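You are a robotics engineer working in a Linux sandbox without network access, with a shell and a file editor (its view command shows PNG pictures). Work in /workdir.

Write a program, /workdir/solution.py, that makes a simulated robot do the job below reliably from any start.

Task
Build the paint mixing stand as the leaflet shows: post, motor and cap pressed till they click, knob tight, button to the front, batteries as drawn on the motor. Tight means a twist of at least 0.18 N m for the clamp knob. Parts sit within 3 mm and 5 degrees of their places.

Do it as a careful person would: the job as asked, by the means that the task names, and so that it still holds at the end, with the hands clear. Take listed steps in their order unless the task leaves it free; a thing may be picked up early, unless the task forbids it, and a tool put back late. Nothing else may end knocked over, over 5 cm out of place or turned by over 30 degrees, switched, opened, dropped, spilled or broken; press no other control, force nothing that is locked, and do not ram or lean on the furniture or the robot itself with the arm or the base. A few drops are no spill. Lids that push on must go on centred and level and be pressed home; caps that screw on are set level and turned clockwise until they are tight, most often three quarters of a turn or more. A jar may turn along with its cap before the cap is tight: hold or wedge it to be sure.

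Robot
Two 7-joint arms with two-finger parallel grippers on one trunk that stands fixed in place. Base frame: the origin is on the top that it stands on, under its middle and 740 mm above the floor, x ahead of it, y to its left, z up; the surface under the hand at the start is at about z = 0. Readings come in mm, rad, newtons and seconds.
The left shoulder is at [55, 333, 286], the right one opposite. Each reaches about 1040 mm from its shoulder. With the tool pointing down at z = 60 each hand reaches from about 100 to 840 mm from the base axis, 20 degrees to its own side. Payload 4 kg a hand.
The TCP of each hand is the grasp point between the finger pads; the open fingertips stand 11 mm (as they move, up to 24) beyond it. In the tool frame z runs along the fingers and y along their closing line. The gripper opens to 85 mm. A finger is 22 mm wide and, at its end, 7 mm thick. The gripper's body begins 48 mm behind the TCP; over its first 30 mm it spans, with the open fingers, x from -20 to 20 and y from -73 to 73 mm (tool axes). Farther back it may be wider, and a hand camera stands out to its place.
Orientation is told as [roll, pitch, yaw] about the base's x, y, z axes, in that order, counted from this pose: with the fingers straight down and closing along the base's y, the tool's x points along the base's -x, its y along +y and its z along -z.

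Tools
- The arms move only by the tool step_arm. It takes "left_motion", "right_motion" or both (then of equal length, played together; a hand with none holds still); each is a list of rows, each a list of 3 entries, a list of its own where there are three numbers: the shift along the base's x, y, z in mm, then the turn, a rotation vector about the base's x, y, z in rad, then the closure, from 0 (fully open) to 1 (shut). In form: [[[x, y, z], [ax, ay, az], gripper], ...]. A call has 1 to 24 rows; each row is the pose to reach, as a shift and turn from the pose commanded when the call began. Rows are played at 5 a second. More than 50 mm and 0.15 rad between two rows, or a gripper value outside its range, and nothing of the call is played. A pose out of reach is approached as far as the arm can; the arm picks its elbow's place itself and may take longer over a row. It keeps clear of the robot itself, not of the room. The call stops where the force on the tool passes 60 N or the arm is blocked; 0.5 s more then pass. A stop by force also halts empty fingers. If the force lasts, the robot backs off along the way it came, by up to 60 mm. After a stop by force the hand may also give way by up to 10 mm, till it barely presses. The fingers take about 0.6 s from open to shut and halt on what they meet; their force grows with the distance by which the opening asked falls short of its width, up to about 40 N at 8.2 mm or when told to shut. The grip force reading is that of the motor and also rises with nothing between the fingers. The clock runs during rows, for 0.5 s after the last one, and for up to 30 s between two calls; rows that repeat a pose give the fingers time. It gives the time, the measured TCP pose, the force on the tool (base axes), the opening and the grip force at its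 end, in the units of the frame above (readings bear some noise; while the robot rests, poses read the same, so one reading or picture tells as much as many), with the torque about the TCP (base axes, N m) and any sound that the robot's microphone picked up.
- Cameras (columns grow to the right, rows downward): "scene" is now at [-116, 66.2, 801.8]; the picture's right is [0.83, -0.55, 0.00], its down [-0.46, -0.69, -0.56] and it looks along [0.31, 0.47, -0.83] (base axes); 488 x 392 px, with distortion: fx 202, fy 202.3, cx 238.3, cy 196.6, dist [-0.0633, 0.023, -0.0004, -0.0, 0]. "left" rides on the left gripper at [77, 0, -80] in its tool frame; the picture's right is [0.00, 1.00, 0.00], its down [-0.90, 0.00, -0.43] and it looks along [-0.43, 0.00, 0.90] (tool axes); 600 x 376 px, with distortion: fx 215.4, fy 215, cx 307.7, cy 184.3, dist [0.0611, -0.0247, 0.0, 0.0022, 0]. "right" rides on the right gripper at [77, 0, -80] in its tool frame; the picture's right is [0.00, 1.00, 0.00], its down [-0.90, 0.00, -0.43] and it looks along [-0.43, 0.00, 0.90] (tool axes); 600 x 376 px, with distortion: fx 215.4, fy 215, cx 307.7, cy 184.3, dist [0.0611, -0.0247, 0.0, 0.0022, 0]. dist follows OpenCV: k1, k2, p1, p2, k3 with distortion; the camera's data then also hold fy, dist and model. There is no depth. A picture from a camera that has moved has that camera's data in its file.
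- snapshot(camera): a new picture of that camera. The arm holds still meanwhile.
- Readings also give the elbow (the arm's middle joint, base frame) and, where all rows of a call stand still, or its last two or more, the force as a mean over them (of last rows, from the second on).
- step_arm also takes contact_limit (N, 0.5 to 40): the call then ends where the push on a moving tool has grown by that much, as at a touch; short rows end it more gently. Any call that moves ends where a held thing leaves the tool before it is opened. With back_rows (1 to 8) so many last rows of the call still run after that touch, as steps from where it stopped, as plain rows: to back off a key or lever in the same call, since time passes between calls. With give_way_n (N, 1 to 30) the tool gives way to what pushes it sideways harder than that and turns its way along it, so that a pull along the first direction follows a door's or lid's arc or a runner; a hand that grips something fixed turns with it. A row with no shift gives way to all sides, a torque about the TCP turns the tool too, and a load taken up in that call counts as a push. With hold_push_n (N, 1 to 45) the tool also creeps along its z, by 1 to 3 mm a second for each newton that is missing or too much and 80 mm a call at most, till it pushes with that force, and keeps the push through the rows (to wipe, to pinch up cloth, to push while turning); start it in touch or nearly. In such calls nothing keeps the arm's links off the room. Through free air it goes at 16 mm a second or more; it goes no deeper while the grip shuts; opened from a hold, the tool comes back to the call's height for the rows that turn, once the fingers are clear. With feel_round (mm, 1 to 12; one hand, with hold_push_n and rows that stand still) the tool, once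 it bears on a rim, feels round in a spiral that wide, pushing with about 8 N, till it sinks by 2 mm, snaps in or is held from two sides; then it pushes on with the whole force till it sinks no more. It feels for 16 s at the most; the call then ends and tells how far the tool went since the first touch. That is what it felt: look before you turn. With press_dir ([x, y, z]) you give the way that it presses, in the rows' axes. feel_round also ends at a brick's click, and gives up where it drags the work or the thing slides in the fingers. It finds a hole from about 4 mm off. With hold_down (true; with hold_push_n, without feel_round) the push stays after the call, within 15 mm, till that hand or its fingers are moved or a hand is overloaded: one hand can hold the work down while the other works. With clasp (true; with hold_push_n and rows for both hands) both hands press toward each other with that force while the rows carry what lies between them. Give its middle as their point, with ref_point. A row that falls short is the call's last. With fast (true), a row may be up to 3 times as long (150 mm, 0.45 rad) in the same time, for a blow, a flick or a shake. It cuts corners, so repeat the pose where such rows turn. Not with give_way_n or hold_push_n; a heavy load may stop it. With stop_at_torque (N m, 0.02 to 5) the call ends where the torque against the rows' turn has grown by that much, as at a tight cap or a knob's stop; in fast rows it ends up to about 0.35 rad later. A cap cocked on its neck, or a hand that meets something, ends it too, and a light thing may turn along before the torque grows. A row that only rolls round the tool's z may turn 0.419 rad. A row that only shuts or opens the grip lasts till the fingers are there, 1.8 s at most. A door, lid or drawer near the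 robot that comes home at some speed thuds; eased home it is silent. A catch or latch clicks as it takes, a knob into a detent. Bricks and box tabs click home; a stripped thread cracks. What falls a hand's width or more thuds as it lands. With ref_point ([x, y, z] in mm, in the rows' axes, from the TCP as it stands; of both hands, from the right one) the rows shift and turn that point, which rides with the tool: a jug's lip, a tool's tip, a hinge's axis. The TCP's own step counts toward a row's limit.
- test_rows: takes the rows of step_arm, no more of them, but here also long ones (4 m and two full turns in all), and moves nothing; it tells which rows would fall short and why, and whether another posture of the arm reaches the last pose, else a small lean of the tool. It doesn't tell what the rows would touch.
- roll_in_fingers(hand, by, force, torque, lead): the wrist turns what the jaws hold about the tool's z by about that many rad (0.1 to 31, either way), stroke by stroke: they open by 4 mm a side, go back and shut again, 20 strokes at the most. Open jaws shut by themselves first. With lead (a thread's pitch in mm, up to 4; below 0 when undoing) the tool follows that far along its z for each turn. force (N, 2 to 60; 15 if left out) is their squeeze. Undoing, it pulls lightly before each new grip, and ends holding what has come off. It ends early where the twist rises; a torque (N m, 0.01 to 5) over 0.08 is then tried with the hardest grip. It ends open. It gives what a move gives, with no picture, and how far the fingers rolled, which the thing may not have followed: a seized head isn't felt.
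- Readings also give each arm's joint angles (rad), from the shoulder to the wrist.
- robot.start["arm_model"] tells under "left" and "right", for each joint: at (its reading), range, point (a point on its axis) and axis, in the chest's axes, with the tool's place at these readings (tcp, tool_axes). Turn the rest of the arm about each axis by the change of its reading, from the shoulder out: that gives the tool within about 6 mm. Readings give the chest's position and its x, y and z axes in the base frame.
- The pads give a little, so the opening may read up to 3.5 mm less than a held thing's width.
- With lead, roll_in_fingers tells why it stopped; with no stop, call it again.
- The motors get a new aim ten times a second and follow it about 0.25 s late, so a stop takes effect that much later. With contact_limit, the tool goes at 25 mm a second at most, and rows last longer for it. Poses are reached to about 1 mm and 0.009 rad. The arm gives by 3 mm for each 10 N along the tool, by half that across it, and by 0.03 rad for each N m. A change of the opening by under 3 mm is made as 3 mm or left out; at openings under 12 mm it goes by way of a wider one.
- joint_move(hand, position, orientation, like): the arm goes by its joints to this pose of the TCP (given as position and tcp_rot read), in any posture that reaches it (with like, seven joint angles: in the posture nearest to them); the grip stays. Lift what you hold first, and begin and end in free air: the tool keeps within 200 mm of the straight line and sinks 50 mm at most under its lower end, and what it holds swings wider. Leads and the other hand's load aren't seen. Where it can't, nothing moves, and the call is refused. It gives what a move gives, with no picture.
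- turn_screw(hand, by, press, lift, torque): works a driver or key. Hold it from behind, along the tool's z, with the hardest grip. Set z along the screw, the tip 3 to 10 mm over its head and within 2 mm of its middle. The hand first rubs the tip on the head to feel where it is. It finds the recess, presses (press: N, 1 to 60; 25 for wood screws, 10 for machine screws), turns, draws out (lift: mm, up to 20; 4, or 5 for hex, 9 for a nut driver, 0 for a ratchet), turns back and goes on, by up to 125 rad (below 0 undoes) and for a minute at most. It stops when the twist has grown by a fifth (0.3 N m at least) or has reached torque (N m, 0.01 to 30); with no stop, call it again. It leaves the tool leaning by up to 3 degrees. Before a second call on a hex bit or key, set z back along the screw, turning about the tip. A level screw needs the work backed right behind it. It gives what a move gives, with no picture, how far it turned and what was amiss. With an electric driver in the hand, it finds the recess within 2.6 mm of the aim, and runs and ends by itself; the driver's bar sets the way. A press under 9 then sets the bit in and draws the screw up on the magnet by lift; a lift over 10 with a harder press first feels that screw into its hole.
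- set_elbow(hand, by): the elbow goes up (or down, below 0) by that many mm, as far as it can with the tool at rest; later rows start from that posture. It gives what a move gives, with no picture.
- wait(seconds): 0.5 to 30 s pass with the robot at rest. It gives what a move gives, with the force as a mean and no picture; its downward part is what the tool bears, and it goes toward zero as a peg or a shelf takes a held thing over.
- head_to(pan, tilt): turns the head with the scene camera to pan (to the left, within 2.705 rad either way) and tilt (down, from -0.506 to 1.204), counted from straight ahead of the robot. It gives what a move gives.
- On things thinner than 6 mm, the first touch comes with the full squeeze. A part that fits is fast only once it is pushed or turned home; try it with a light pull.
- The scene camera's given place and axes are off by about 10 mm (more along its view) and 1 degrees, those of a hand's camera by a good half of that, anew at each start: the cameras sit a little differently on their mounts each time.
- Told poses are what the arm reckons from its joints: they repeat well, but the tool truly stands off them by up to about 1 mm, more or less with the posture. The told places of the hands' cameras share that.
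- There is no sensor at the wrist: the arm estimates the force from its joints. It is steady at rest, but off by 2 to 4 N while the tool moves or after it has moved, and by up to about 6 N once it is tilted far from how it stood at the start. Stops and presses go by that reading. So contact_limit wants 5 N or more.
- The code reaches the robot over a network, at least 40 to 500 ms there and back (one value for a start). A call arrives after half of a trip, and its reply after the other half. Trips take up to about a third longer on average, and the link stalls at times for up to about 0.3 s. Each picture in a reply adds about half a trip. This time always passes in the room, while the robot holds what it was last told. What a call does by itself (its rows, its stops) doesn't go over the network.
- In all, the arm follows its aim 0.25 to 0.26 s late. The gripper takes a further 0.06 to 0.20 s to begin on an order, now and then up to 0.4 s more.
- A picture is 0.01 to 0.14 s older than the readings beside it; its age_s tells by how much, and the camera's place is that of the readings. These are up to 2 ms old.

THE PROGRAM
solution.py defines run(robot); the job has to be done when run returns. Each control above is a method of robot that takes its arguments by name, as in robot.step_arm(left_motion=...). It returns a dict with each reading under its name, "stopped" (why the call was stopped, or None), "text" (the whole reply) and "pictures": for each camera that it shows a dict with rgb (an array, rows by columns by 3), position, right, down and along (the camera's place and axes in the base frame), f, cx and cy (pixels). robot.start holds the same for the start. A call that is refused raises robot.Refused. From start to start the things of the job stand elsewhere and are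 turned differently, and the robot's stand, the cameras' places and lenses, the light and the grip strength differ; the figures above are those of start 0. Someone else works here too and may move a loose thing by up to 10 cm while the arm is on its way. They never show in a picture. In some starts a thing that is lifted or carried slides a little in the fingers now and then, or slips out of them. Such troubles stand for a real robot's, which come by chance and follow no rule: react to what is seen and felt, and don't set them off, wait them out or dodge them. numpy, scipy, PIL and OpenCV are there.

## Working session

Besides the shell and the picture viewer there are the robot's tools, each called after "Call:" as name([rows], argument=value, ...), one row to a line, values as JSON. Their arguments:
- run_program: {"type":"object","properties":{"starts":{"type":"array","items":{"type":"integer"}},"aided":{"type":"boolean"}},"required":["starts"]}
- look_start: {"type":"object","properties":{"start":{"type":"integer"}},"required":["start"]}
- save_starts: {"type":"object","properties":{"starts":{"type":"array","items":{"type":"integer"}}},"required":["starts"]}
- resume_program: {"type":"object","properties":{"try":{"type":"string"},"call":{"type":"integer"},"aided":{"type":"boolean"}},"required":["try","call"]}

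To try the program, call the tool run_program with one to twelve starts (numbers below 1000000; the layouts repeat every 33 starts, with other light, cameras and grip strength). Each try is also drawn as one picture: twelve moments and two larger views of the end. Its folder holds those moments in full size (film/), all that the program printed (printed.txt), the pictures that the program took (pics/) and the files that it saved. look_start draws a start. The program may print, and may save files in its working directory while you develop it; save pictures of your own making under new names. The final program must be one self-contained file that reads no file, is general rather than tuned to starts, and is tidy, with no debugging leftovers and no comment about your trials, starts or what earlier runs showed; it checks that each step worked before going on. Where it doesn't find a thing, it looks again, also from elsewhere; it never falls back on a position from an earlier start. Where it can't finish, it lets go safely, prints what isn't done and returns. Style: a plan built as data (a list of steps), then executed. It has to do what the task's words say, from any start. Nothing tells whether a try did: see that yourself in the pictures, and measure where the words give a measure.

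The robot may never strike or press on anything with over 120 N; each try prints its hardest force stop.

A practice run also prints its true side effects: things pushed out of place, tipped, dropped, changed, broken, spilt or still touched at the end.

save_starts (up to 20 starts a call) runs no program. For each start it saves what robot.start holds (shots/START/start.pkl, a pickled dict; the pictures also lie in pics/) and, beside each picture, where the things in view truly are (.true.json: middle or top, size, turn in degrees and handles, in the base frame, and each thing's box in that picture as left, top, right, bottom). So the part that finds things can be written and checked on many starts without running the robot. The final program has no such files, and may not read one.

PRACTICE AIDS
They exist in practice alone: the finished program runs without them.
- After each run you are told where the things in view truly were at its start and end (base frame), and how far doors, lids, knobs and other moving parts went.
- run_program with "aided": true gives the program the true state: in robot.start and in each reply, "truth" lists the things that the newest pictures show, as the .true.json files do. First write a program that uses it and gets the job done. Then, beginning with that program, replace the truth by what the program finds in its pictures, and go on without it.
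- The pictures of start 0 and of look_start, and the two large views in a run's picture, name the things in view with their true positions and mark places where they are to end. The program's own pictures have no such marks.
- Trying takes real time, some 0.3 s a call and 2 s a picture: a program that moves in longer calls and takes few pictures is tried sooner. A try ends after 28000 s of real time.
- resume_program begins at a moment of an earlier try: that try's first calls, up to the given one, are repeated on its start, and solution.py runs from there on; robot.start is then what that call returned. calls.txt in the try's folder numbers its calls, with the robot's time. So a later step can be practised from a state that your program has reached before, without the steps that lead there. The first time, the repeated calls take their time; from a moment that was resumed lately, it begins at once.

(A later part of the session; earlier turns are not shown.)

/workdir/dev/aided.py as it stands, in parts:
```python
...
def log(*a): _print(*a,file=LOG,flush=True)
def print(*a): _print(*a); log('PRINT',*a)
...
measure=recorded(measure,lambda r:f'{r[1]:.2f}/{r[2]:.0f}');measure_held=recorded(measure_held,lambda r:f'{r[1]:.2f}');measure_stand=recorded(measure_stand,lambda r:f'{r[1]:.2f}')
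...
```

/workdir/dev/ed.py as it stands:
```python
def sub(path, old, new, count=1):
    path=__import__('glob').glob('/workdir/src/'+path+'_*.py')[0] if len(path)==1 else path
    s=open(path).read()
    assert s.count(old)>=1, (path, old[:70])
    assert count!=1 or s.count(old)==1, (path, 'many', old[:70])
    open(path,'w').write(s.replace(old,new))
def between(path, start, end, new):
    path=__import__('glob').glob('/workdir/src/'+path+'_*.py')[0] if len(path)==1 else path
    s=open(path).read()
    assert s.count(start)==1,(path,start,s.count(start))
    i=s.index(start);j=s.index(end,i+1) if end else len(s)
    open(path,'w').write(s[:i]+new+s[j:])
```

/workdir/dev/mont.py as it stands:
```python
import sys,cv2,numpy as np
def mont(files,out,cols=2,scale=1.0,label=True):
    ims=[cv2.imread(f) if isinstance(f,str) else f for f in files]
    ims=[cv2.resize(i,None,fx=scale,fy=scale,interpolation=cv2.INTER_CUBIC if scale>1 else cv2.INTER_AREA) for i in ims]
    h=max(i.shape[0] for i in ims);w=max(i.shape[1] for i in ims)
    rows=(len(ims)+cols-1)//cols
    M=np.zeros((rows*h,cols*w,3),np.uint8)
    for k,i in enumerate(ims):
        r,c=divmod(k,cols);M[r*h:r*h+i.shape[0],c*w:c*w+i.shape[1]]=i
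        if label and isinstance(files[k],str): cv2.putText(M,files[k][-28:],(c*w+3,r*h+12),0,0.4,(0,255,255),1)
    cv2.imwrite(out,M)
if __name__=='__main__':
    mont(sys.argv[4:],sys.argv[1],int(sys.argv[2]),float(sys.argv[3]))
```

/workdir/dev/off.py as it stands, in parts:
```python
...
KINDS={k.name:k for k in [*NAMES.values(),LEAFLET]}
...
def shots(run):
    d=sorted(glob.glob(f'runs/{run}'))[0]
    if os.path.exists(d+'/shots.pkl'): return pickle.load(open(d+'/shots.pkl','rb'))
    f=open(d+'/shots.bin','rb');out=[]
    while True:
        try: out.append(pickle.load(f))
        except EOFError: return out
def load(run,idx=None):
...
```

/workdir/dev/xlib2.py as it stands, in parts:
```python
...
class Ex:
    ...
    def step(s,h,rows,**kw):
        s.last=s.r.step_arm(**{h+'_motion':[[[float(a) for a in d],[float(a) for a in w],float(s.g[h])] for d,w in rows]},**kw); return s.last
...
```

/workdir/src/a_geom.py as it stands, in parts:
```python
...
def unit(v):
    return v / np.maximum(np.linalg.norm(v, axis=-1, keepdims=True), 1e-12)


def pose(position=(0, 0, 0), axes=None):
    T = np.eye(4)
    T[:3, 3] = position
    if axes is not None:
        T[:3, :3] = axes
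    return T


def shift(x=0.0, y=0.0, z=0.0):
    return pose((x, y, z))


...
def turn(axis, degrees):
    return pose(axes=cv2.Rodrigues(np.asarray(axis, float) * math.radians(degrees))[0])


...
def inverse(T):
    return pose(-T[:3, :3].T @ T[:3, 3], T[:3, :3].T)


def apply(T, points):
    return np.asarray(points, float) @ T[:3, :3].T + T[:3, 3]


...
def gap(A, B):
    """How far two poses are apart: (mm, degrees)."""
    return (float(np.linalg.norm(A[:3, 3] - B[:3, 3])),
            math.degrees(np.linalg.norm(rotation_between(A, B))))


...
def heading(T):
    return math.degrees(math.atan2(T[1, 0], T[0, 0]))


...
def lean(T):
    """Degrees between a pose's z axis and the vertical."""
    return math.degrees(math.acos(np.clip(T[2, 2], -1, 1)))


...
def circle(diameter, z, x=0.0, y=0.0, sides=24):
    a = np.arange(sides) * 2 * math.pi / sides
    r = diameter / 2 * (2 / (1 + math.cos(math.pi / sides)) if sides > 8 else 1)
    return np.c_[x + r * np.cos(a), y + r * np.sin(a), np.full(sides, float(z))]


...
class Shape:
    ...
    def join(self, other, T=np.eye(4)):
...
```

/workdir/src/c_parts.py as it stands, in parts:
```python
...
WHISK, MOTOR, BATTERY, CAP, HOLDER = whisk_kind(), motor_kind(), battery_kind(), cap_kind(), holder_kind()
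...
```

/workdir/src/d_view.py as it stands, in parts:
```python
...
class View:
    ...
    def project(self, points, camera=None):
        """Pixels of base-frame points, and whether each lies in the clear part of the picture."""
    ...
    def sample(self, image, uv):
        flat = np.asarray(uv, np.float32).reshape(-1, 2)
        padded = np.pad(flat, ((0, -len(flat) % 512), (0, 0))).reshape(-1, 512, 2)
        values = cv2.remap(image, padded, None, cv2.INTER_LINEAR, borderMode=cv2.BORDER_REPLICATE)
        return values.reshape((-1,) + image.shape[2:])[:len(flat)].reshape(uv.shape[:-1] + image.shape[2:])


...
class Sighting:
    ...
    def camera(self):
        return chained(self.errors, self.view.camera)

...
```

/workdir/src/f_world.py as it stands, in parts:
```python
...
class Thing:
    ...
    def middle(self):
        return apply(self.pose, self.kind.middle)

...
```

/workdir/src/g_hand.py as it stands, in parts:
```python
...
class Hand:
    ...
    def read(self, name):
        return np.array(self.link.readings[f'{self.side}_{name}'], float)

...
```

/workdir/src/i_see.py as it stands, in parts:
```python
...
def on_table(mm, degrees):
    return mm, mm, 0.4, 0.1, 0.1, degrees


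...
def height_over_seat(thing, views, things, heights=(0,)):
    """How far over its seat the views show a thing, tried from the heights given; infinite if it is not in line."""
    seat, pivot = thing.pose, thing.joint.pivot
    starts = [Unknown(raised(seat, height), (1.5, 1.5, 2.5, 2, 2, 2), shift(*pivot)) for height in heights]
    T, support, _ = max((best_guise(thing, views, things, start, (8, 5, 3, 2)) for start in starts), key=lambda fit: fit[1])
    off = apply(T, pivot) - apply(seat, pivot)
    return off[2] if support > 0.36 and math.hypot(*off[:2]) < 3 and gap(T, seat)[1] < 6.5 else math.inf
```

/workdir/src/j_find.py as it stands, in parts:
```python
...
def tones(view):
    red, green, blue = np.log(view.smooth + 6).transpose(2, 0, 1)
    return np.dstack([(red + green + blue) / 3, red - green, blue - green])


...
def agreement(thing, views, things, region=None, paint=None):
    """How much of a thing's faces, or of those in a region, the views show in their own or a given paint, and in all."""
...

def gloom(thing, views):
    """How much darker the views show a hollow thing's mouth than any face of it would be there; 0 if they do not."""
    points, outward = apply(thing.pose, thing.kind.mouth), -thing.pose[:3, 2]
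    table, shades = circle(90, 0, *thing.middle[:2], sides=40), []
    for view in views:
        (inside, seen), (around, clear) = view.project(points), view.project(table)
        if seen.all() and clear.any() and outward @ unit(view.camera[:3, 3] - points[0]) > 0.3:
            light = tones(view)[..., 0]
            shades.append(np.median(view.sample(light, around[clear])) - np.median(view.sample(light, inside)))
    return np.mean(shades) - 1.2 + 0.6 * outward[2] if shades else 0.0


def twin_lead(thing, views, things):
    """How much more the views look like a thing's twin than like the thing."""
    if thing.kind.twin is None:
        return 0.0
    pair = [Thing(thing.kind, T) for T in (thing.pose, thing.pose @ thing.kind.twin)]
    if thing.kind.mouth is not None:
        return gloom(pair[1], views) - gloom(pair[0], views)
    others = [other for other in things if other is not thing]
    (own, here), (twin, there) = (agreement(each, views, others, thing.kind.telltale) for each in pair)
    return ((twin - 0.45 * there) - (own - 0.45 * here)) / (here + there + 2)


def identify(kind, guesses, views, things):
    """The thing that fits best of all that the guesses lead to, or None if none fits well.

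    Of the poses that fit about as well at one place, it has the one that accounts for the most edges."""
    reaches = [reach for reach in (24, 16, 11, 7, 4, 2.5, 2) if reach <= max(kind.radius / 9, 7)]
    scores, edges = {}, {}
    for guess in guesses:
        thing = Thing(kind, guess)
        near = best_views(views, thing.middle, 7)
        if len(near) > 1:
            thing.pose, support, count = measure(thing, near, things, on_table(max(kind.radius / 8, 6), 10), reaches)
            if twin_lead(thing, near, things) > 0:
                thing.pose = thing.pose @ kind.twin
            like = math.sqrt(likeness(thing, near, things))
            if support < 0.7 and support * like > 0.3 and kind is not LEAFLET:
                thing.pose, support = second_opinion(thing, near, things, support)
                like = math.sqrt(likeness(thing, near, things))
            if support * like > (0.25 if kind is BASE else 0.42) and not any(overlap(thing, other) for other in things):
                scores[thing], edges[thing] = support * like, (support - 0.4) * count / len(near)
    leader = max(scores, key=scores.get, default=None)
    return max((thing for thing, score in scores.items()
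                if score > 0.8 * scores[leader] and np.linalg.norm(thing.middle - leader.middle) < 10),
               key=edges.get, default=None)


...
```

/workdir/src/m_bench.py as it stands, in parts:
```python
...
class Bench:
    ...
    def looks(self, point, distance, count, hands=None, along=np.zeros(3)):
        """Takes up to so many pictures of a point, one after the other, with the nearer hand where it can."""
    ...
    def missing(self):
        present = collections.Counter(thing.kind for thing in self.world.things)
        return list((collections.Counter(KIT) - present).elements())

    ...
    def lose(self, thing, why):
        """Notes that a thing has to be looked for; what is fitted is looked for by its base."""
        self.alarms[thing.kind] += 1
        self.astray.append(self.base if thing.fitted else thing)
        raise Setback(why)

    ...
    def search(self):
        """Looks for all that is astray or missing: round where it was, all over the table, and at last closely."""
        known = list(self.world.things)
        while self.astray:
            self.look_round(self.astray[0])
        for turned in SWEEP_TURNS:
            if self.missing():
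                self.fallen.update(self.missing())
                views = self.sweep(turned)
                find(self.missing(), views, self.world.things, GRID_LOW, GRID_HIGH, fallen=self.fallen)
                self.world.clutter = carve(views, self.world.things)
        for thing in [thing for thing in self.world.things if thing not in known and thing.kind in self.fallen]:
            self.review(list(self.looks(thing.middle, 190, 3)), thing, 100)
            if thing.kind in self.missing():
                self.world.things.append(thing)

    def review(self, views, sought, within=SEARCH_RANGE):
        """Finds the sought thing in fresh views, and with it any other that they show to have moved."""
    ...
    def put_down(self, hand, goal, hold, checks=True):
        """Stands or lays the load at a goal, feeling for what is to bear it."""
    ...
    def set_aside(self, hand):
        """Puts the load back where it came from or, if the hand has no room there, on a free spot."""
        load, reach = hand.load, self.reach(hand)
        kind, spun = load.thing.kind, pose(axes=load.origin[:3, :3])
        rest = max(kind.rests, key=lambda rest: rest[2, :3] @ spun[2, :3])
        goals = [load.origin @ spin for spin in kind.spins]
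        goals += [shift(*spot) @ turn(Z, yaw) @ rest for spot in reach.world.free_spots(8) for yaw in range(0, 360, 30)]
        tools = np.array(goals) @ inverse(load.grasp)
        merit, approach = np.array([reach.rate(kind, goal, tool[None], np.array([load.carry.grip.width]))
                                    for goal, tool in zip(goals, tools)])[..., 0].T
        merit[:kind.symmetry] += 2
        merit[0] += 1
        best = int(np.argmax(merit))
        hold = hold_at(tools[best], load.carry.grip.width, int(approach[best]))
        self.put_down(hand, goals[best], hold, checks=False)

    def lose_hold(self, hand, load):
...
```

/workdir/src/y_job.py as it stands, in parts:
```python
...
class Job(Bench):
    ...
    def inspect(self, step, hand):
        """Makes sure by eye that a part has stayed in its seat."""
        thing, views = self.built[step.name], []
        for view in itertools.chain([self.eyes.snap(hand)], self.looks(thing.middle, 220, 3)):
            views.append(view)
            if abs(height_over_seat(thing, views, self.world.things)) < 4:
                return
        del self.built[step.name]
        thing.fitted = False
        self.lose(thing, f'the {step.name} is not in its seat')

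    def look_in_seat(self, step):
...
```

```bash
cd /workdir && cp -r src /tmp/src_bak5 && python - <<'E'
exec(open('dev/ed.py').read())
between('j','def gloom(','def twin_lead','''def hollowness(thing, views):
    """How clearly the views show a thing's mouth where it should be, from -1 to 1; 0 if they cannot tell.

    Facing up, a mouth is darker than any face; facing sideways, it grows darker towards its roof."""
    if thing.kind.mouth is None:
        return 0.0
    points, outward = apply(thing.pose, thing.kind.mouth), -thing.pose[:3, 2]
    table, height, signs = circle(90, 0, *thing.middle[:2], sides=40), points[:, 2] - points[:, 2].mean(), []
    for view in views:
        (inside, seen), (around, clear) = view.project(points), view.project(table)
        if seen.all() and clear.any() and outward @ unit(view.camera[:3, 3] - points[0]) > 0.3:
            inside, around = (view.sample(tones(view)[..., 0], uv) for uv in (inside, around[clear]))
            signs.append((np.median(around) - np.median(inside) - 0.6) / 0.4 if outward[2] > 0.7
                         else (np.median(inside[height < -3]) - np.median(inside[height > 3]) - 0.05) / 0.15)
    return float(np.clip(signs, -1, 1).mean()) if signs else 0.0


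''')
sub('j','gloom(pair[1], views) - gloom(pair[0], views)','hollowness(pair[1], views) - hollowness(pair[0], views)')
E
cat > dev/r18.py <<'E'
exec(open('dev/off.py').read())
import re
C=[('019_start1',23,(231,-58),57,0),('019_start1',41,(143,-43),15,2),('019_start1',93,(282,-74),156,2),('019_start13',23,(208.5,-67),113,1),('019_start13',86,(238,-77),144,1),('019_start22',80,(79,-92),133,2),('019_start28',23,(167,-64),85,0),('019_start28',41,(191,-31),86,0),('022_start37',144,(256.5,-66),-80,2),('022_start42',None,(250,-119),-51,2),('022_start34',None,(233,-58),41,0),('022_start35',None,(156,-199),83,1)]
for run,n,xy,yaw,r in C:
    if n is None: n=int(re.search(r'FOUND \[(\d+)\.\.\] cap',open(f'runs/{run}/log.txt').read())[1])
    V=load(run,range(n,n+(7 if run>'02' else 6)))
    print(run,n,['up','down','SIDE'][r])
    for views in (V[:4],V[4:]):
        out=[]
        T0=shift(*xy)@turn(Z,yaw)@CAP.rests[r]
        for k in range(4):
            T=T0@shift(z=12)@turn(X,90*k)@shift(z=-12);c=Thing(CAP,T)
            rest=max(CAP.rests,key=lambda r:abs(r[2,:3]@T[2,:3]));c.pose=shift(z=apply(rest,CAP.middle)[2]-c.middle[2])@T
            c.pose,s,cnt=measure(c,views,[],on_table(3,3),(5,3,2,2));out.append(f'l{lean(c.pose):.0f} s{s:.2f}/{cnt:.0f} h{hollowness(c,views):.2f}')
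        print('   ',*out,sep=' | ')
E
python dev/r18.py
```

```text
019_start1 23 up
    | l0 s0.76/92 h0.00 | l90 s0.63/83 h-1.00 | l180 s0.50/74 h-1.00 | l90 s0.59/91 h-1.00
    | l0 s0.75/101 h0.00 | l90 s0.58/93 h-1.00 | l180 s0.48/142 h-1.00 | l90 s0.52/92 h-1.00
019_start1 41 SIDE
    | l90 s0.81/95 h1.00 | l180 s0.55/77 h-1.00 | l90 s0.81/117 h0.00 | l0 s0.76/105 h0.00
    | l90 s0.77/86 h0.00 | l180 s0.48/146 h-1.00 | l90 s0.66/82 h-0.80 | l0 s0.62/90 h0.00
019_start1 93 SIDE
    | l90 s0.72/141 h-1.00 | l180 s0.45/121 h-1.00 | l90 s0.67/108 h1.00 | l0 s0.65/128 h0.00
    | l90 s0.68/109 h0.00 | l180 s0.41/169 h-1.00 | l90 s0.67/102 h0.96 | l0 s0.61/106 h0.00
019_start13 23 down
    | l180 s0.66/62 h0.84 | l90 s0.54/73 h-1.00 | l0 s0.56/91 h0.00 | l90 s0.54/105 h0.00
    | l180 s0.59/126 h1.00 | l90 s0.44/91 h-1.00 | l0 s0.69/94 h0.00 | l90 s0.54/84 h0.00
019_start13 86 down
    | l180 s0.65/77 h0.94 | l90 s0.56/89 h-1.00 | l0 s0.65/93 h0.00 | l90 s0.61/112 h-0.57
    | l180 s0.57/159 h1.00 | l90 s0.58/87 h-1.00 | l0 s0.59/103 h0.00 | l90 s0.60/90 h-1.00
019_start22 80 SIDE
    | l90 s0.81/80 h0.00 | l180 s0.47/69 h-1.00 | l90 s0.77/75 h-1.00 | l0 s0.69/83 h0.00
    | l90 s0.80/108 h0.00 | l180 s0.38/170 h-1.00 | l90 s0.73/104 h0.00 | l0 s0.57/99 h0.00
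019_start28 23 up
    | l0 s0.83/97 h0.00 | l90 s0.76/104 h-1.00 | l180 s0.59/72 h-1.00 | l90 s0.75/93 h-1.00
    | l0 s0.76/104 h0.00 | l90 s0.60/103 h0.00 | l180 s0.49/149 h-1.00 | l90 s0.55/90 h-1.00
019_start28 41 up
    | l0 s0.79/98 h0.00 | l90 s0.70/111 h-0.93 | l180 s0.51/70 h-1.00 | l90 s0.70/100 h-1.00
    | l0 s0.65/97 h0.00 | l90 s0.57/86 h0.00 | l180 s0.38/157 h-1.00 | l90 s0.42/92 h-0.87
022_start37 144 SIDE
    | l90 s0.82/106 h-1.00 | l180 s0.57/65 h-1.00 | l90 s0.82/106 h-0.04 | l0 s0.79/91 h0.00
    | l90 s0.69/131 h-1.00 | l180 s0.44/219 h-0.97 | l90 s0.70/117 h0.97 | l0 s0.61/141 h0.00
022_start42 149 SIDE
    | l90 s0.76/70 h-1.00 | l180 s0.53/59 h-1.00 | l90 s0.80/85 h0.89 | l0 s0.69/83 h0.00
    | l90 s0.71/135 h-1.00 | l180 s0.38/228 h-1.00 | l90 s0.74/155 h0.00 | l0 s0.58/135 h0.00
022_start34 168 up
    | l0 s0.81/108 h0.00 | l90 s0.68/116 h-1.00 | l180 s0.56/85 h-1.00 | l90 s0.69/122 h-1.00
    | l0 s0.76/168 h0.00 | l90 s0.64/162 h-1.00 | l180 s0.51/226 h-1.00 | l90 s0.58/143 h-0.99
022_start35 144 down
    | l180 s0.62/61 h0.87 | l90 s0.60/96 h-1.00 | l0 s0.63/97 h0.00 | l90 s0.57/109 h-0.45
    | l180 s0.59/205 h0.96 | l90 s0.60/126 h-1.00 | l0 s0.67/138 h0.00 | l90 s0.59/157 h0.00
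```

```bash
cd /workdir && python - <<'E'
exec(open('dev/ed.py').read())
sub('j','''                scores[thing], edges[thing] = support * like, (support - 0.4) * count / len(near)
''','''                hollow = hollowness(thing, near)
                scores[thing], edges[thing] = support * like + 0.1 * hollow, (support - 0.4) * count / len(near) + 20 * hollow
''')
sub('m','''            self.review(list(self.looks(thing.middle, 190, 3)), thing, 100)
            if thing.kind in self.missing():
''','''            lacking = self.missing().count(thing.kind)
            self.review(list(self.looks(thing.middle, 190, 4)), thing, 100)
            if self.missing().count(thing.kind) > lacking:
''')
sub('m','''        self.put_down(hand, goals[best], hold, checks=False)
''','''        self.fallen.add(kind)
        self.put_down(hand, goals[best], hold, checks=False)
        self.astray.append(load.thing)
''')
sub('y','''        thing.fitted = False
        self.lose(''','''        thing.fitted = False
        self.fallen.add(step.kind)
        self.lose(''')
E
grep -n "SITS battery" runs/022_start36/log.txt | cut -c1-150 | head -40; grep -h "SITS" runs/021_start{12,33}/log.txt | cut -c1-140
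```

```text
762:  [273] SITS battery 0.85/10 [-0.2  0.7  1.6] [-0. -0. -0.] TRUE [294.0, 94.0, 232.0] 47.0 0 207.0
769:  [276] SITS battery 0.46/19 [ 1.4 -1.1 -1.8] [-0.  -0.  -0.1] TRUE [294.0, 94.0, 232.0] 47.0 0 207.0
770:  [276] SITS battery 0.37/24 [ 0.6 -1.3  5. ] [-0.8 -0.1  0.1] TRUE [294.0, 94.0, 232.0] 47.0 0 207.0
771:  [276] SITS battery 0.43/24 [ 1.1 -1.3  5.4] [-0.8 -0.   0.1] TRUE [294.0, 94.0, 232.0] 47.0 0 207.0
772:  [276] SITS battery 0.38/30 [-1.9  0.3 14.2] [ 0.4 -1.3  0. ] TRUE [294.0, 94.0, 232.0] 47.0 0 207.0
773:  [276] SITS battery 0.37/31 [-0.4  0.8 16.3] [ 0.7  1.4 -0. ] TRUE [294.0, 94.0, 232.0] 47.0 0 207.0
774:  [276] SITS battery 0.38/34 [-0.   1.7 18.4] [-1.5  1.5  0.1] TRUE [294.0, 94.0, 232.0] 47.0 0 207.0
775:  [276] SITS battery 0.28/45 [-1.1 -1.2 21.2] [-0.6 -0.8  0. ] TRUE [294.0, 94.0, 232.0] 47.0 0 207.0
776:  [276] SITS battery 0.30/53 [ 1.6  0.9 29.2] [ 1.3 -0.6 -0.1] TRUE [294.0, 94.0, 232.0] 47.0 0 207.0
777:  [276] SITS battery 0.37/53 [ 1.4  1.8 30.8] [ 2.4 -1.2 -0.1] TRUE [294.0, 94.0, 232.0] 47.0 0 207.0
778:  [276] SITS battery 0.31/66 [-0.8 -0.4 39.3] [ 0.8 -0.  -0.1] TRUE [294.0, 94.0, 232.0] 47.0 0 207.0
793:  [281] SITS battery 0.49/21 [0.3 1.4 3.3] [-0.4  0.8  0.1] TRUE [294.0, 94.0, 232.0] 47.0 0 207.0
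794:  [281] SITS battery 0.43/24 [0.3 1.  5. ] [-0.2 -0.2  0.2] TRUE [294.0, 94.0, 232.0] 47.0 0 207.0
795:  [281] SITS battery 0.46/24 [0.3 1.1 5.8] [-0.4 -0.9  0.2] TRUE [294.0, 94.0, 232.0] 47.0 0 207.0
796:  [281] SITS battery 0.31/28 [-0.1  0.7 12.7] [0.5 1.  0.1] TRUE [294.0, 94.0, 232.0] 47.0 0 207.0
797:  [281] SITS battery 0.34/31 [ 0.3  0.  13.7] [1.  0.2 0.2] TRUE [294.0, 94.0, 232.0] 47.0 0 207.0
798:  [281] SITS battery 0.31/34 [ 0.1  0.4 20.4] [0.7 1.2 0. ] TRUE [294.0, 94.0, 232.0] 47.0 0 207.0
799:  [281] SITS battery 0.33/35 [ 0.  -0.9 20.9] [0.9 0.4 0.2] TRUE [294.0, 94.0, 232.0] 47.0 0 207.0
800:  [281] SITS battery 0.38/53 [ 0.9  2.2 26.6] [ 1.   0.9 -0. ] TRUE [294.0, 94.0, 232.0] 47.0 0 207.0
801:  [281] SITS battery 0.44/56 [ 1.1  2.8 31. ] [2.  1.7 0. ] TRUE [294.0, 94.0, 232.0] 47.0 0 207.0
802:  [281] SITS battery 0.34/64 [ 1.3  2.2 34.8] [1.5 1.4 0. ] TRUE [294.0, 94.0, 232.0] 47.0 0 207.0
888:  [331] SITS battery 0.54/22 [0.2 0.3 1.8] [-0.7 -0.  -0. ] TRUE [294.0, 94.0, 232.0] 47.0 0 207.0
889:  [331] SITS battery 0.49/29 [-0.  -0.7  4.1] [1.9 0.4 0.1] TRUE [294.0, 94.0, 232.0] 47.0 0 207.0
890:  [331] SITS battery 0.42/29 [-1.9  3.7  8.5] [-0.2 -1.7  0.2] TRUE [294.0, 94.0, 232.0] 47.0 0 207.0
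891:  [331] SITS battery 0.56/36 [-0.1 -1.1 14.7] [ 1.4  0.3 -0.1] TRUE [294.0, 94.0, 232.0] 47.0 0 207.0
892:  [331] SITS battery 0.58/35 [-0.1 -1.5 14.8] [ 0.5  0.4 -0.2] TRUE [294.0, 94.0, 232.0] 47.0 0 207.0
893:  [331] SITS battery 0.44/41 [ 0.1 -1.  18.3] [ 1.2  0.3 -0. ] TRUE [294.0, 94.0, 232.0] 47.0 0 207.0
894:  [331] SITS battery 0.39/51 [ 0.2 -0.9 20. ] [ 0.4  1.2 -0.1] TRUE [294.0, 94.0, 232.0] 47.0 0 207.0
895:  [331] SITS battery 0.38/62 [ 0.2 -1.4 31.4] [-0.4  0.6 -0.2] TRUE [294.0, 94.0, 232.0] 47.0 0 207.0
896:  [331] SITS battery 0.39/68 [ 0.1 -1.6 31.8] [-0.4  0.3 -0.1] TRUE [294.0, 94.0, 232.0] 47.0 0 207.0
897:  [331] SITS battery 0.39/68 [-0.  -1.7 31.9] [-0.3  0.2 -0.1] TRUE [294.0, 94.0, 232.0] 47.0 0 207.0
983:  [381] SITS battery 0.44/23 [-0.4 -0.2 -1.5] [ 1.  -0.8  0. ] TRUE [294.0, 94.0, 232.0] 47.0 0 207.0
984:  [381] SITS battery 0.52/29 [ 0.1 -0.5  4.3] [1.2 0.1 0.1] TRUE [294.0, 94.0, 232.0] 47.0 0 207.0
985:  [381] SITS battery 0.50/29 [ 0.2  2.7 10.2] [-1.7 -0.9  0.1] TRUE [294.0, 94.0, 232.0] 47.0 0 207.0
986:  [381] SITS battery 0.51/35 [-0.1 -1.2 15.3] [ 1.1  0.2 -0.2] TRUE [294.0, 94.0, 232.0] 47.0 0 207.0
987:  [381] SITS battery 0.50/35 [-0.3 -1.2 15.4] [ 1.1  0.6 -0.2] TRUE [294.0, 94.0, 232.0] 47.0 0 207.0
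988:  [381] SITS battery 0.51/35 [-0.3 -1.2 15.5] [ 1.2  0.7 -0.2] TRUE [294.0, 94.0, 232.0] 47.0 0 207.0
989:  [381] SITS battery 0.33/51 [-0.  -0.8 21. ] [-0.5  1.5 -0.2] TRUE [294.0, 94.0, 232.0] 47.0 0 207.0
990:  [381] SITS battery 0.37/68 [ 0.2 -1.3 32. ] [ 0.2  0.5 -0. ] TRUE [294.0, 94.0, 232.0] 47.0 0 207.0
991:  [381] SITS battery 0.38/68 [ 0.4 -1.6 32. ] [-0.6  0.5  0. ] TRUE [294.0, 94.0, 232.0] 47.0 0 207.0
  [31] SITS post 0.89/78 [-0.1  0.  -0.3] [-1.3  0.2 -0.6] TRUE [245.0, 235.0, 86.0] -90.0 0 18.0
  [38] SITS beaker 0.84/57 [ 0.9  0.3 -0.8] [-0.7  0.   0. ] TRUE [246.0, 135.0, 57.0] 52.0 0 18.0
  [45] SITS arm 0.86/142 [ 0.3 -0.3  1.4] [ 2.4  0.2 -0.5] TRUE [245.0, 184.0, 136.0] -90.0 3 122.0
  [57] SITS knob 0.70/36 [0.6 0.8 0.8] [1.1 0.3 1.6] TRUE [245.0, 235.0, 152.0] -179.0 0 143.0
  [64] SITS whisk 0.72/10 [ 0.5 -0.2  0.3] [-0.4  0.7  0. ] TRUE [244.0, 135.0, 101.0] 56.0 0 30.0
  [71] SITS motor 0.92/66 [ 0.1 -0.5 -2.5] [ 0.  -0.6  0.3] TRUE [244.0, 135.0, 194.0] -90.0 0 143.0
  [79] SITS battery 0.76/11 [0.5 0.3 0.8] [-0.5  0.8 -0. ] TRUE [244.0, 143.0, 232.0] 162.0 0 207.0
  [86] SITS battery 0.88/4 [ 0.6 -0.1  0.2] [0.1 0.2 0. ] TRUE [245.0, 127.0, 232.0] 39.0 180 207.0
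  [93] SITS cap 0.67/39 [ 1.3 -0.4  2.4] [-0.5 -1.2 -1.1] TRUE [245.0, 135.0, 249.0] -91.0 0 237.0
  [31] SITS post 0.86/52 [0.3 0.2 1.2] [-0.1 -0.1  0.1] TRUE [295.0, 485.0, 86.0] 0.0 0 18.0
  [38] SITS beaker 0.81/52 [-0.8  0.4 -0.5] [ 0.1  0.2 -0. ] TRUE [294.0, 385.0, 57.0] -67.0 0 18.0
  [45] SITS arm 0.68/95 [-0.2 -0.7  2.1] [-0.2  0.1 -0.2] TRUE [295.0, 434.0, 136.0] -90.0 3 122.0
  [52] SITS knob 0.69/33 [ 0.6 -0.8  1.3] [-0.4  0.3 -0.4] TRUE [295.0, 485.0, 152.0] -104.0 0 143.0
  [59] SITS whisk 0.70/10 [ 0.2 -0.2  0.9] [-0.8 -0.1  0. ] TRUE [294.0, 385.0, 101.0] 92.0 0 30.0
  [85] SITS motor 0.89/68 [ 0.1  0.2 -0.8] [ 0.1 -0.2 -0.3] TRUE [293.0, 385.0, 194.0] -90.0 0 143.0
  [123] SITS battery 0.87/12 [-0.1 -0.2  0.9] [-0.4 -0.7  0. ] TRUE [294.0, 393.0, 232.0] -84.0 0 207.0
  [133] SITS battery 0.91/6 [ 0.7 -0.7 -0.8] [ 0.2  0.1 -0. ] TRUE [295.0, 377.0, 232.0] 135.0 180 207.0
  [140] SITS cap 0.77/39 [0.4 0.6 2. ] [ 0.3 -0.6 -0.1] TRUE [294.0, 385.0, 249.0] -90.0 0 237.0
```

```bash
cd /workdir && cat > dev/r19.py <<'E'
exec(open('dev/off.py').read())
res=collections.defaultdict(list)
for d in sorted(glob.glob('runs/021_start*')+glob.glob('runs/020_start*')+glob.glob('runs/022_start*')):
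    run=d.split('/')[1];S=shots(run)
    idx=[i for i,s in enumerate(S) if s['tag'].endswith('inspect')]
    last=S[idx[-1]]
    fitted=[(k,T) for k,T,f in last['things'] if f]
    V=load(run,idx)
    for v in V:
        now=[t for t in v.things if t.fitted]
        for k,T in fitted:
            t=Thing(KINDS[k],T)
            if k=='base': continue
            same=[x for x in now if x.kind is t.kind and np.linalg.norm(x.middle-t.middle)<8]
            if same: t=same[0]
            if not v.project(t.middle)[1] or np.linalg.norm(v.camera[:3,3]-t.middle)>260: continue
            a,b=agreement(t,[v],v.things)
            # keep only the thing just fitted, or the next one
            order=['post','beaker','arm','knob','whisk','motor','battery','battery','cap']
            n=len(now)-1
            if same and order[n-1]==k: res[k,'there'].append((a/(b+0.5),b))
            if not same and n<9 and order[n]==k: res[k,'empty'].append((a/(b+0.5),b))
for k in sorted(res): 
    r=np.array(sorted(res[k]));print(k,len(r),' '.join(f'{a:.2f}/{b:.0f}' for a,b in (r[:8] if k[1]=='there' else r[-8:])))
E
python dev/r19.py
```

```text
('arm', 'empty') 9 0.06/85 0.09/42 0.14/114 0.21/104 0.22/42 0.22/112 0.22/45 0.26/39
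('arm', 'there') 18 0.87/148 0.87/150 0.88/38 0.89/126 0.89/79 0.89/126 0.89/129 0.89/126
('battery', 'empty') 49 0.02/27 0.03/27 0.03/30 0.04/30 0.07/24 0.14/26 0.17/27 0.18/28
('battery', 'there') 49 0.62/20 0.62/24 0.63/25 0.63/24 0.63/24 0.64/22 0.64/26 0.65/21
('beaker', 'empty') 11 0.00/5 0.00/5 0.00/5 0.00/6 0.00/7 0.00/9 0.00/5 0.00/6
('beaker', 'there') 18 0.43/22 0.50/30 0.66/31 0.66/20 0.66/21 0.68/21 0.69/22 0.70/21
('cap', 'empty') 15 0.32/67 0.33/67 0.36/68 0.38/68 0.39/68 0.40/68 0.40/68 0.43/68
('cap', 'there') 15 0.93/58 0.94/60 0.94/59 0.95/59 0.96/58 0.96/59 0.96/60 0.96/58
('knob', 'empty') 17 0.05/91 0.05/31 0.05/91 0.05/38 0.08/46 0.08/45 0.08/80 0.10/78
('knob', 'there') 17 0.74/83 0.74/85 0.74/85 0.75/84 0.75/84 0.77/83 0.78/85 0.78/82
('motor', 'empty') 17 0.19/24 0.20/23 0.21/20 0.22/25 0.23/22 0.35/25 0.36/20 0.54/25
('motor', 'there') 17 0.71/28 0.71/29 0.74/30 0.74/28 0.76/28 0.77/30 0.77/29 0.77/30
('post', 'there') 18 0.00/0 0.00/0 0.00/0 0.00/0 0.00/0 0.00/0 0.00/0 0.00/0
('whisk', 'empty') 8 0.00/48 0.00/45 0.00/47 0.00/42 0.28/53 0.47/54 0.48/56 0.48/55
('whisk', 'there') 17 0.93/48 0.95/49 0.95/51 0.97/54 0.97/56 0.97/55 0.97/55 0.97/54
```

```bash
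cd /workdir && python - <<'E'
exec(open('dev/ed.py').read())
sub('i','''    return off[2] if support > 0.36 and math.hypot(*off[:2]) < 3 and gap(T, seat)[1] < 6.5 else math.inf
''','''    agreed, asked = agreement(Thing(thing.kind, T), views, [other for other in things if other is not thing])
    shown = support > 0.36 and agreed + 1 > asked / 3
    return off[2] if shown and math.hypot(*off[:2]) < 3 and gap(T, seat)[1] < 6.5 else math.inf
''')
E
ls runs/022_start34; cat > dev/r20.py <<'E'
import glob,re,sys
for d in sorted(glob.glob('runs/0[12][0-9]_start*')):
    if d[5:8]<'016': continue
    L=open(d+'/log.txt').read()
    out=[]
    for nm in ('post','arm','knob','whisk','motor','cap'):
        m=re.findall(r'SITS %s .*TRUE \[(.*?)\] (\S+) (\S+)'%nm,L)
        if m:
            c=[float(x) for x in m[-1][0].split(',')];out.append(f"{nm} {c[0]:.0f},{c[1]:.0f} y{float(m[-1][1]):.0f}" if nm not in('knob','whisk') else f"{nm} {c[0]:.0f}")
    print(d[5:],*out,sep=' | ')
E
python dev/r20.py
```

```text
calls.txt
ck_arm.pkl
ck_beaker.pkl
ck_cap.pkl
ck_knob.pkl
ck_left_battery.pkl
ck_motor.pkl
ck_post.pkl
ck_right_battery.pkl
ck_whisk.pkl
film
film.png
log.txt
pics
printed.txt
shots.bin
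solution.pyTraceback (most recent call last):
  File "/workdir/dev/r20.py", line 4, in <module>
    L=open(d+'/log.txt').read()
      ~~~~^^^^^^^^^^^^^^
FileNotFoundError: [Errno 2] No such file or directory: 'runs/016_start0/log.txt'
```

```bash
cd /workdir && sed -i "s/if d\[5:8\]<'016': continue/if not __import__('os').path.exists(d+'\/log.txt'): continue/" dev/r20.py && python dev/r20.py; df -h /workdir | tail -1
```

```text
017_start1
017_start22
017_start4
018_start12 | post 245,235 y-90 | arm 245,184 y-90 | knob 245 | whisk 245
018_start19 | post 295,185 y-90 | arm 295,134 y-90 | knob 295 | whisk 294 | motor 293,85 y-91 | cap 294,85 y-91
018_start22 | post 295,185 y180 | arm 295,134 y-90 | knob 295 | whisk 294 | motor 293,85 y-90 | cap 294,85 y90
018_start28 | post 295,185 y-180 | arm 295,134 y-90 | knob 295 | whisk 294 | motor 293,85 y-90 | cap 294,85 y-90
018_start4 | post 295,285 y-90 | arm 295,234 y-90 | knob 295 | whisk 295 | motor 294,185 y-90
018_start9 | post 295,185 y-90 | arm 295,134 y-90 | knob 295 | whisk 294
019_start1
019_start13
019_start22
019_start28
020_start12 | post 245,235 y-90 | arm 245,184 y-90
020_start15 | post 295,285 y-90 | arm 295,234 y-90 | knob 295 | whisk 295 | motor 294,185 y-90 | cap 295,185 y-90
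020_start2 | post 295,185 y-180 | arm 295,134 y-90 | knob 295 | whisk 295 | motor 293,85 y-91 | cap 294,85 y-91
020_start3 | post 295,185 y-90 | arm 295,134 y-90 | knob 295 | whisk 295 | motor 294,85 y-91 | cap 295,85 y-90
020_start4 | post 295,285 y-90 | arm 295,234 y-90 | knob 295 | whisk 294 | motor 293,185 y-90 | cap 294,185 y-91
020_start9 | post 295,185 y-90 | arm 295,134 y-90 | knob 295 | whisk 295 | motor 294,85 y-91 | cap 295,85 y-90
021_start12 | post 245,235 y-90 | arm 245,184 y-90 | knob 245 | whisk 244 | motor 244,135 y-90 | cap 245,135 y-91
021_start33 | post 295,485 y0 | arm 295,434 y-90 | knob 295 | whisk 294 | motor 293,385 y-90 | cap 294,385 y-90
021_start38 | post 295,485 y180 | arm 295,434 y-90 | knob 294 | whisk 294 | motor 293,385 y-90 | cap 294,385 y-91
021_start39 | post 295,185 y-90 | arm 295,134 y-90 | knob 295 | whisk 295 | motor 294,85 y-91 | cap 295,85 y90
021_start40 | post 295,185 y-90 | arm 295,134 y-90 | knob 295 | whisk 293 | motor 292,85 y-91 | cap 293,85 y89
021_start41 | post 295,385 y180 | arm 295,334 y-90 | knob 295 | whisk 293 | motor 293,285 y-91 | cap 293,285 y-91
022_start34 | post 295,185 y-90 | arm 295,134 y-90 | knob 295 | whisk 293 | motor 293,85 y-91 | cap 292,84 y88
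022_start35 | post 295,185 y-180 | arm 295,134 y-90 | knob 295 | whisk 294 | motor 293,85 y-91 | cap 294,85 y89
022_start36 | post 295,185 y180 | arm 295,134 y-90 | knob 295 | whisk 294 | motor 293,85 y-91
022_start37 | post 295,285 y-90 | arm 295,234 y-90 | knob 295 | whisk 294 | motor 293,185 y-91
022_start42 | post 295,185 y-90 | arm 295,134 y-90 | knob 295 | whisk 295 | motor 294,85 y-91 | cap 295,85 y90
022_start43 | post 295,185 y-90 | arm 295,134 y-90 | knob 295 | whisk 294 | motor 293,85 y-90 | cap 294,85 y90
/dev/vda        252G  4.7G   77G   6% /
```

```bash
cd /workdir && cat > dev/r21.py <<'E'
exec(open('dev/off.py').read())
import re
for d in sorted(glob.glob('runs/02[0-9]_start*')):
    run=d.split('/')[1];S=shots(run);out=[];seen=set()
    for s in S:
        F={k:T for k,T,f in s['things'] if f};n=sum(f for k,T,f in s['things'])
        if 'arm' in F and s['tag'].endswith('inspect') and n not in seen:
            seen.add(n);B=inverse(F['base']);p=apply(B@F['arm'],np.array([49.5,0,14.]))
            out.append(f"{p[1]:+.1f}(b{heading(F['base'])+90:+.1f} p{(heading(B@F['post'])+45)%90-45:+.1f})")
    print(run,*out)
E
python dev/r21.py; grep -n "roll_" runs/022_start34/log.txt | cut -c1-330;  grep -n "roll_" runs/022_start42/log.txt | cut -c1-330
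```

```text
020_start12 -0.8(b-0.0 p-0.1)
020_start15 +0.3(b-0.0 p+0.2) +1.2(b-0.1 p+0.1) -0.7(b+0.1 p-0.0) -0.2(b-0.0 p+0.1) -0.6(b+0.2 p-0.0) -1.0(b+0.2 p-0.0) -0.9(b+0.1 p-0.0)
020_start2 +0.2(b-0.3 p+0.2) +0.1(b-0.0 p+0.1) -1.3(b-0.0 p-0.0) -0.7(b+0.0 p-0.0) -1.5(b+0.1 p-0.1) -1.4(b+0.1 p-0.0) -1.8(b+0.3 p-0.1)
020_start3 -0.7(b+0.1 p-0.0) +0.4(b-0.4 p+0.1) -0.8(b-0.2 p-0.0) -3.3(b+1.2 p-0.3) -0.2(b-0.7 p-0.0) -1.0(b-0.1 p-0.0) -1.2(b-0.0 p-0.1)
020_start4 -0.0(b+0.1 p-0.0) -0.0(b+0.3 p+0.0) -1.2(b-0.0 p-0.0) -0.9(b-0.0 p-0.0) -1.0(b+0.3 p-0.1) -1.4(b+0.2 p-0.1) -1.2(b+0.1 p-0.0)
020_start9 -0.1(b+0.2 p-0.0) -0.0(b-0.0 p+0.0) -1.3(b-0.3 p-0.1) -0.9(b-0.2 p-0.0) -0.6(b-0.1 p-0.0) -1.2(b-0.2 p-0.1) -1.5(b+0.1 p-0.1)
021_start12 -1.0(b+0.0 p-0.2) -0.8(b-0.1 p-0.2) -1.0(b+0.1 p-0.0) -0.6(b+0.1 p-0.0) -0.6(b+0.2 p-0.1) -1.1(b-0.1 p-0.0) -1.3(b-0.0 p-0.1)
021_start33 +0.2(b-0.3 p+0.1) +0.1(b-0.3 p-0.0) -1.2(b-0.1 p-0.0) -1.0(b-0.1 p-0.0) -0.4(b-0.6 p+0.0) -1.6(b+0.1 p-0.1) -1.2(b-0.2 p-0.0)
021_start38 -0.2(b+0.1 p+0.1) +0.2(b+0.1 p-0.1) -0.7(b-0.0 p-0.0) -1.2(b+0.3 p-0.1) -0.5(b-0.4 p-0.0) -1.8(b+0.3 p-0.1) -1.2(b-0.1 p-0.0)
021_start39 -0.4(b-0.3 p+0.2) -0.1(b+0.0 p-0.1) -1.1(b-0.1 p-0.0) -0.5(b-0.1 p+0.0) +0.4(b-0.2 p-0.0) -1.3(b+0.0 p-0.0) -1.3(b+0.0 p-0.0)
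021_start40 -0.2(b-0.3 p+0.0) -0.4(b-0.1 p-0.0) -2.1(b-0.2 p-0.1) -1.6(b-0.1 p-0.1) -1.5(b-0.1 p-0.0) -2.6(b-0.1 p-0.1) -2.8(b-0.0 p-0.1)
021_start41 +0.5(b-0.3 p+0.1) -0.5(b+0.0 p-0.1) -2.5(b+0.4 p-0.2) -1.4(b+0.0 p-0.1) -1.9(b+0.3 p-0.2) -2.5(b+0.2 p-0.1) -2.4(b+0.1 p-0.1)
022_start34 -0.1(b-0.2 p-0.1) -0.8(b+0.0 p-0.0) -2.2(b+0.0 p-0.1) -1.7(b+0.0 p-0.1) -1.6(b+0.0 p-0.1) -2.3(b+0.0 p-0.1) -2.9(b+0.1 p-0.1)
022_start35 +0.3(b-0.2 p+0.2) +0.2(b-0.0 p-0.1) -1.3(b+0.0 p-0.0) -1.0(b+0.3 p-0.1) -1.0(b+0.2 p-0.1) -1.8(b+0.0 p-0.1) -2.0(b+0.3 p-0.1)
022_start36 -0.7(b+0.1 p-0.1) -1.0(b+0.0 p-0.1) -2.0(b-0.3 p-0.1) -3.9(b+0.7 p-0.2) -2.2(b-0.1 p-0.1)
022_start37 -0.1(b-0.2 p+0.0) -0.7(b+0.1 p-0.0) -1.4(b-0.1 p-0.1) -0.8(b-0.2 p-0.0) -0.5(b-0.1 p-0.1) -1.1(b+0.0 p-0.1)
022_start42 -0.7(b-0.3 p+0.1) -0.2(b-0.0 p-0.0) -0.9(b-0.1 p-0.0) -0.5(b-0.0 p-0.0) -1.1(b-0.0 p-0.0) -1.0(b-0.1 p-0.0) -1.2(b+0.1 p-0.1)
022_start43 -0.8(b+0.1 p-0.1) +0.1(b-0.0 p-0.0) -1.9(b+0.0 p-0.1) -1.1(b-0.0 p-0.1) -0.4(b-0.2 p-0.1) -1.4(b-0.1 p-0.1) -1.8(b-0.1 p-0.1)
274:#264 t733 roll_ l  {'by': 8, 'force': 20, 'torque': 0.33, 'lead': 1.0} [295.3 185.2 174.5] [  0.3   0.2 141.5] F [-1.3 -0.4 -1.1] w 44.9 0.0 fingers rolled: 7.994 strokes: 4
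276:#266 t772 roll_ l  {'by': 8, 'force': 20, 'torque': 0.33, 'lead': 1.0} [295.  185.5 173.7] [ -0.7  -0.3 108.3] F [-1.2 -0.1 -1.9] w 45.1 0.1 fingers rolled: 7.994 strokes: 4
278:#268 t804 roll_ l  {'by': 8, 'force': 20, 'torque': 0.33, 'lead': 1.0} [295.2 185.1 171.7] [ -0.4   0.1 -76.6] F [ 0.  -0.6 -0.9] w 45.1 0.0 fingers rolled: 7.994 strokes: 3
281:#271 t850 roll_ l  {'by': 8, 'force': 20, 'torque': 0.33, 'lead': 1.0} [295.6 185.  171.5] [ 0.2 -0.3 42.5] F [-0.5 -0.3 -1.8] w 44.9 0.0 fingers rolled: 7.994 strokes: 4
284:#274 t889 roll_ l  {'by': 8, 'force': 20, 'torque': 0.33, 'lead': 1.0} [295.4 184.9 171.1] [ 0.2 -0.1 74. ] F [-1.6 -0.1 -1. ] w 44.4 0.0 fingers rolled: 5.55 strokes: 4 stopped: the twist at the wrist rose to the torque asked for
249:#238 t566 roll_ l  {'by': 8, 'force': 20, 'torque': 0.33, 'lead': 1.0} [295.4 185.1 174.3] [ -0.3   0.  -75.3] F [-0.3  2.9 -0.8] w 44.8 0.1 fingers rolled: 7.994 strokes: 3
252:#241 t611 roll_ l  {'by': 8, 'force': 20, 'torque': 0.33, 'lead': 1.0} [295.3 184.6 173.2] [ 0.7 -0.1 43.5] F [-0.1  1.2 -0.6] w 45.1 0.0 fingers rolled: 7.994 strokes: 4
255:#244 t644 roll_ l  {'by': 8, 'force': 20, 'torque': 0.33, 'lead': 1.0} [295.1 184.8 171.4] [   0.    -0.2 -100.2] F [0.  2.4 0.3] w 44.5 0.0 fingers rolled: 7.994 strokes: 3
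259:#248 t689 roll_ l  {'by': 8, 'force': 20, 'torque': 0.33, 'lead': 1.0} [294.7 184.5 171. ] [ 0.5 -0.3 34.3] F [ 0.1  1.8 -1. ] w 45.1 0.0 fingers rolled: 7.994 strokes: 4
262:#251 t727 roll_ l  {'by': 8, 'force': 20, 'torque': 0.33, 'lead': 1.0} [295.2 184.9 171.9] [ 0.3 -0.2 80.5] F [ 1.6  1.3 -0.2] w 44.5 0.1 fingers rolled: 5.393 strokes: 4 stopped: the twist at the wrist rose to the torque asked for
```

```bash
cd /workdir && cat src/g_hand.py; grep -n -B12 -A6 "SITS arm" runs/022_start34/log.txt | cut -c1-260
```

```text
# ----------------------------------------------------------------------------
# Moving a hand
# ----------------------------------------------------------------------------

ROW_MM, ROW_DEGREES, CALL_ROWS = 44.0, 7.8, 22


class Setback(Exception):
    """Something went wrong that another attempt may put right."""


def expect_free(stopped):
    if stopped:
        raise Setback(f'a move was stopped: {stopped}')


class Link:
    """The robot, with its newest readings and the number of clicks heard since it was last set to 0."""

    def __init__(self, robot):
        self.robot, self.readings, self.clicks = robot, dict(robot.start), 0

    def call(self, control, **arguments):
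        try:
            reply = getattr(self.robot, control)(**arguments)
        except self.robot.Refused as refusal:
            raise Setback(f'{control} was refused: {refusal}') from refusal
        self.readings.update(reply)
        self.clicks += any(line.startswith('heard') and ('snap' in line or 'click' in line)
                           for line in reply['text'].splitlines())
        return reply


def line(A, B):
    mm, degrees = gap(A, B)
    return np.array([blend(A, B, t) for t in np.linspace(0, 1, 2 + int(max(mm / 15, degrees / 4)))])


def paced(leg, pace):
    """Runs of rows along a leg of poses; each run starts and ends gently and fits into one call."""
    steps = np.array([gap(A, B) for A, B in zip(leg, leg[1:])]).reshape(-1, 2) / [ROW_MM, ROW_DEGREES] / pace
    along = np.r_[0, np.cumsum(steps.max(1))]
    if along[-1] < 1e-3:
        return []
    runs = math.ceil(along[-1] / (CALL_ROWS - 2))
    rows = np.arange(math.ceil(along[-1] / runs + 1.6))
    speed = np.minimum(np.minimum(rows + 1, len(rows) - rows) / 2.5, 1)
    marks = (np.arange(runs)[:, None] + np.cumsum(speed) / speed.sum()) * along[-1] / runs
    index = np.minimum(np.interp(marks, along, np.arange(len(leg))), len(leg) - 1 - 1e-9)
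    return [[blend(leg[int(i)], leg[int(i) + 1], i % 1) for i in run] for run in index]


@dataclass
class Load:
    """A thing in the fingers: its pose in the tool frame as last measured and as expected, and where it came from."""
    thing: Thing
    grasp: np.ndarray
    expected: np.ndarray
    origin: np.ndarray
    carry: 'Carry'


class Hand:
    def __init__(self, link, side):
        self.link, self.side = link, side
        chest = pose(link.readings['chest position'], np.array(link.readings['chest axes'], float).T)
        self.chain = Chain(link.readings['arm_model'][side], chest)
        self.aim, self.asked = self.tool, min(self.opening, FULL_OPENING)
        self.load = None

    def read(self, name):
        return np.array(self.link.readings[f'{self.side}_{name}'], float)

    @property
    def tool(self):
        return pose(self.read('position'), Rotation.from_euler('xyz', self.read('tcp_rot')).as_matrix() @ TOOL_DOWN)

    @property
    def joints(self):
        return self.read('joint angles')

    @property
    def opening(self):
        return float(self.read('width'))

    @property
    def holding(self):
        return self.opening > self.asked + 1

    def command(self, control, **arguments):
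        """A control that moves this hand in a way of its own."""
        reply = self.link.call(control, hand=self.side, **arguments)
        self.aim = self.tool
        return reply

    def play(self, poses, **options):
        """One call through the poses. Returns why it stopped early, or None."""
        closure = 1 - self.asked / FULL_OPENING
        rows = [[(T[:3, 3] - self.aim[:3, 3]).tolist(), rotation_between(self.aim, T).tolist(), closure] for T in poses]
        stopped = self.link.call('step_arm', **{f'{self.side}_motion': rows}, **options)['stopped']
        astray = stopped or 'hold_push_n' in options or gap(poses[-1], self.tool)[0] > 2.5
        self.aim = self.tool if astray else blend(poses[-1], self.tool, 0.3)
        return stopped

    def follow(self, legs, pace=1.0, **options):
        """Goes along the legs. Returns why it stopped early, or None."""
        calls = [[]]
        for run in (run for leg in legs for run in paced(leg, pace)):
            if len(calls[-1]) + len(run) > CALL_ROWS:
                calls.append([])
            calls[-1] += run
        for poses in filter(None, calls):
            stopped = self.play(poses, **options)
            if stopped:
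                return stopped
        return None

    def go(self, goal, pace=1.0, **options):
        return self.follow([line(self.aim, goal)], pace, **options)

    def stay(self, rows=2, **options):
        return self.play([self.aim] * rows, **options)

    def press(self, force, rows, **options):
        """Pushes straight down for a while."""
        return self.stay(rows, hold_push_n=force, press_dir=[0.0, 0.0, -1.0], **options)

    def open_to(self, opening):
        opening = float(np.clip(opening, 0, FULL_OPENING))
        if abs(opening - self.asked) > 1:
            self.asked = opening
            for _ in range(4):
                self.stay()
                if abs(self.opening - opening) < 1.5 or (self.holding and self.read('finger_force') > 4):
                    break
130-  [38] HELD arm [256.2 135.9 199.7] y-90.5 l0.2 0.78 0.78 0.29 0.78 0.78 slid [-0.4  0.7  0.3] [-0.3 -0.1 -0.3] TRUE [256.0, 136.0, 200.0] -91.0 0 189.0
131-  [38] STAND 2 0.69 base [ 0.3  0.4 -0.2] l0.0/0 post [ 0.6 -0.5 -0.4] l0.2/0
132-#132 t359 step_ r 7  [294.7 140.2 189.4] [ -0.1 -15.1 -90.9] F [-0.3  0.8  1.8] w 42.0 43.2
133-  [39] HELD arm [295.3 133.9 171.1] y-90.7 l0.3 0.76 0.76 0.25 0.76 0.76 slid [-0.4  0.6  0.3] [-0.2 -0.2 -0.2] TRUE [294.0, 134.0, 172.0] -91.0 0 161.0
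134-  [39] STAND 3 0.68 base [ 0.6  0.2 -0.2] l0.0/0 post [ 0.8 -0.8 -0.3] l0.2/0
135-#134 t361 step_ r 3  [294.8 140.6 185.7] [ -0.1 -15.1 -90.4] F [-0.2  0.3  2.1] w 42.0 42.6
136-#135 t365 step_ r 12 {'contact_limit': 6} [294.9 140.1 164.2] [ -0.2 -14.6 -90.3] F [ 0.6 -0.1 -0.1] w 42.0 42.8
137-#136 t367 step_ r 5 {'contact_limit': 6} [294.8 140.2 156.4] [ -0.1 -14.5 -90.4] F [ 0.5 -0.7  3.6] w 42.0 43.1
138-  hold_on arm proud -0.1 off [-0.2  0.3]
139-  enter arm proud -0.1 off [-0.2  0.3]
140-#137 t368 step_ r 2  [295.1 140.3 155.1] [ -0.1 -15.  -90.4] F [ 0.9 -0.4  2. ] w 56.1 0.0
141-#138 t370 step_ r 5  [295.1 159.  228.1] [ -0.1 -14.8 -90.4] F [-0.9 -0.7  0.7] w 56.1 0.1
142:  [40] SITS arm 0.78/132 [-0.4  1.3  1.9] [ 3.4 -0.  -0.3] TRUE [295.0, 134.0, 136.0] -90.0 3 122.0
143-CHECKPOINT knob 139 cpu 55
144-PLAN knob  l0/0:2.6 0s
145-#140 t375 joint r   [294.8 159.4 227.8] [ -0.2 -14.9 -90.4] F [ 0.2 -0.1  0.4] w 56.1 0.1
146-#141 t379 step_ r 13  [ 523.4 -216.1  320. ] [   1.    -7.8 -149.2] F [-1.4  0.5  1.9] w 85.1 0.0
147-#142 t383 step_ r 13  [ 320.1 -599.7  390.3] [  0.1   0.  140.4] F [-0.2  1.9  2.5] w 85.1 0.1
148-#143 t386 joint r   [ 320.4 -599.5  390. ] [  0.2  -0.1 140.4] F [ 0.2 -1.   2.6] w 85.1 0.1
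```

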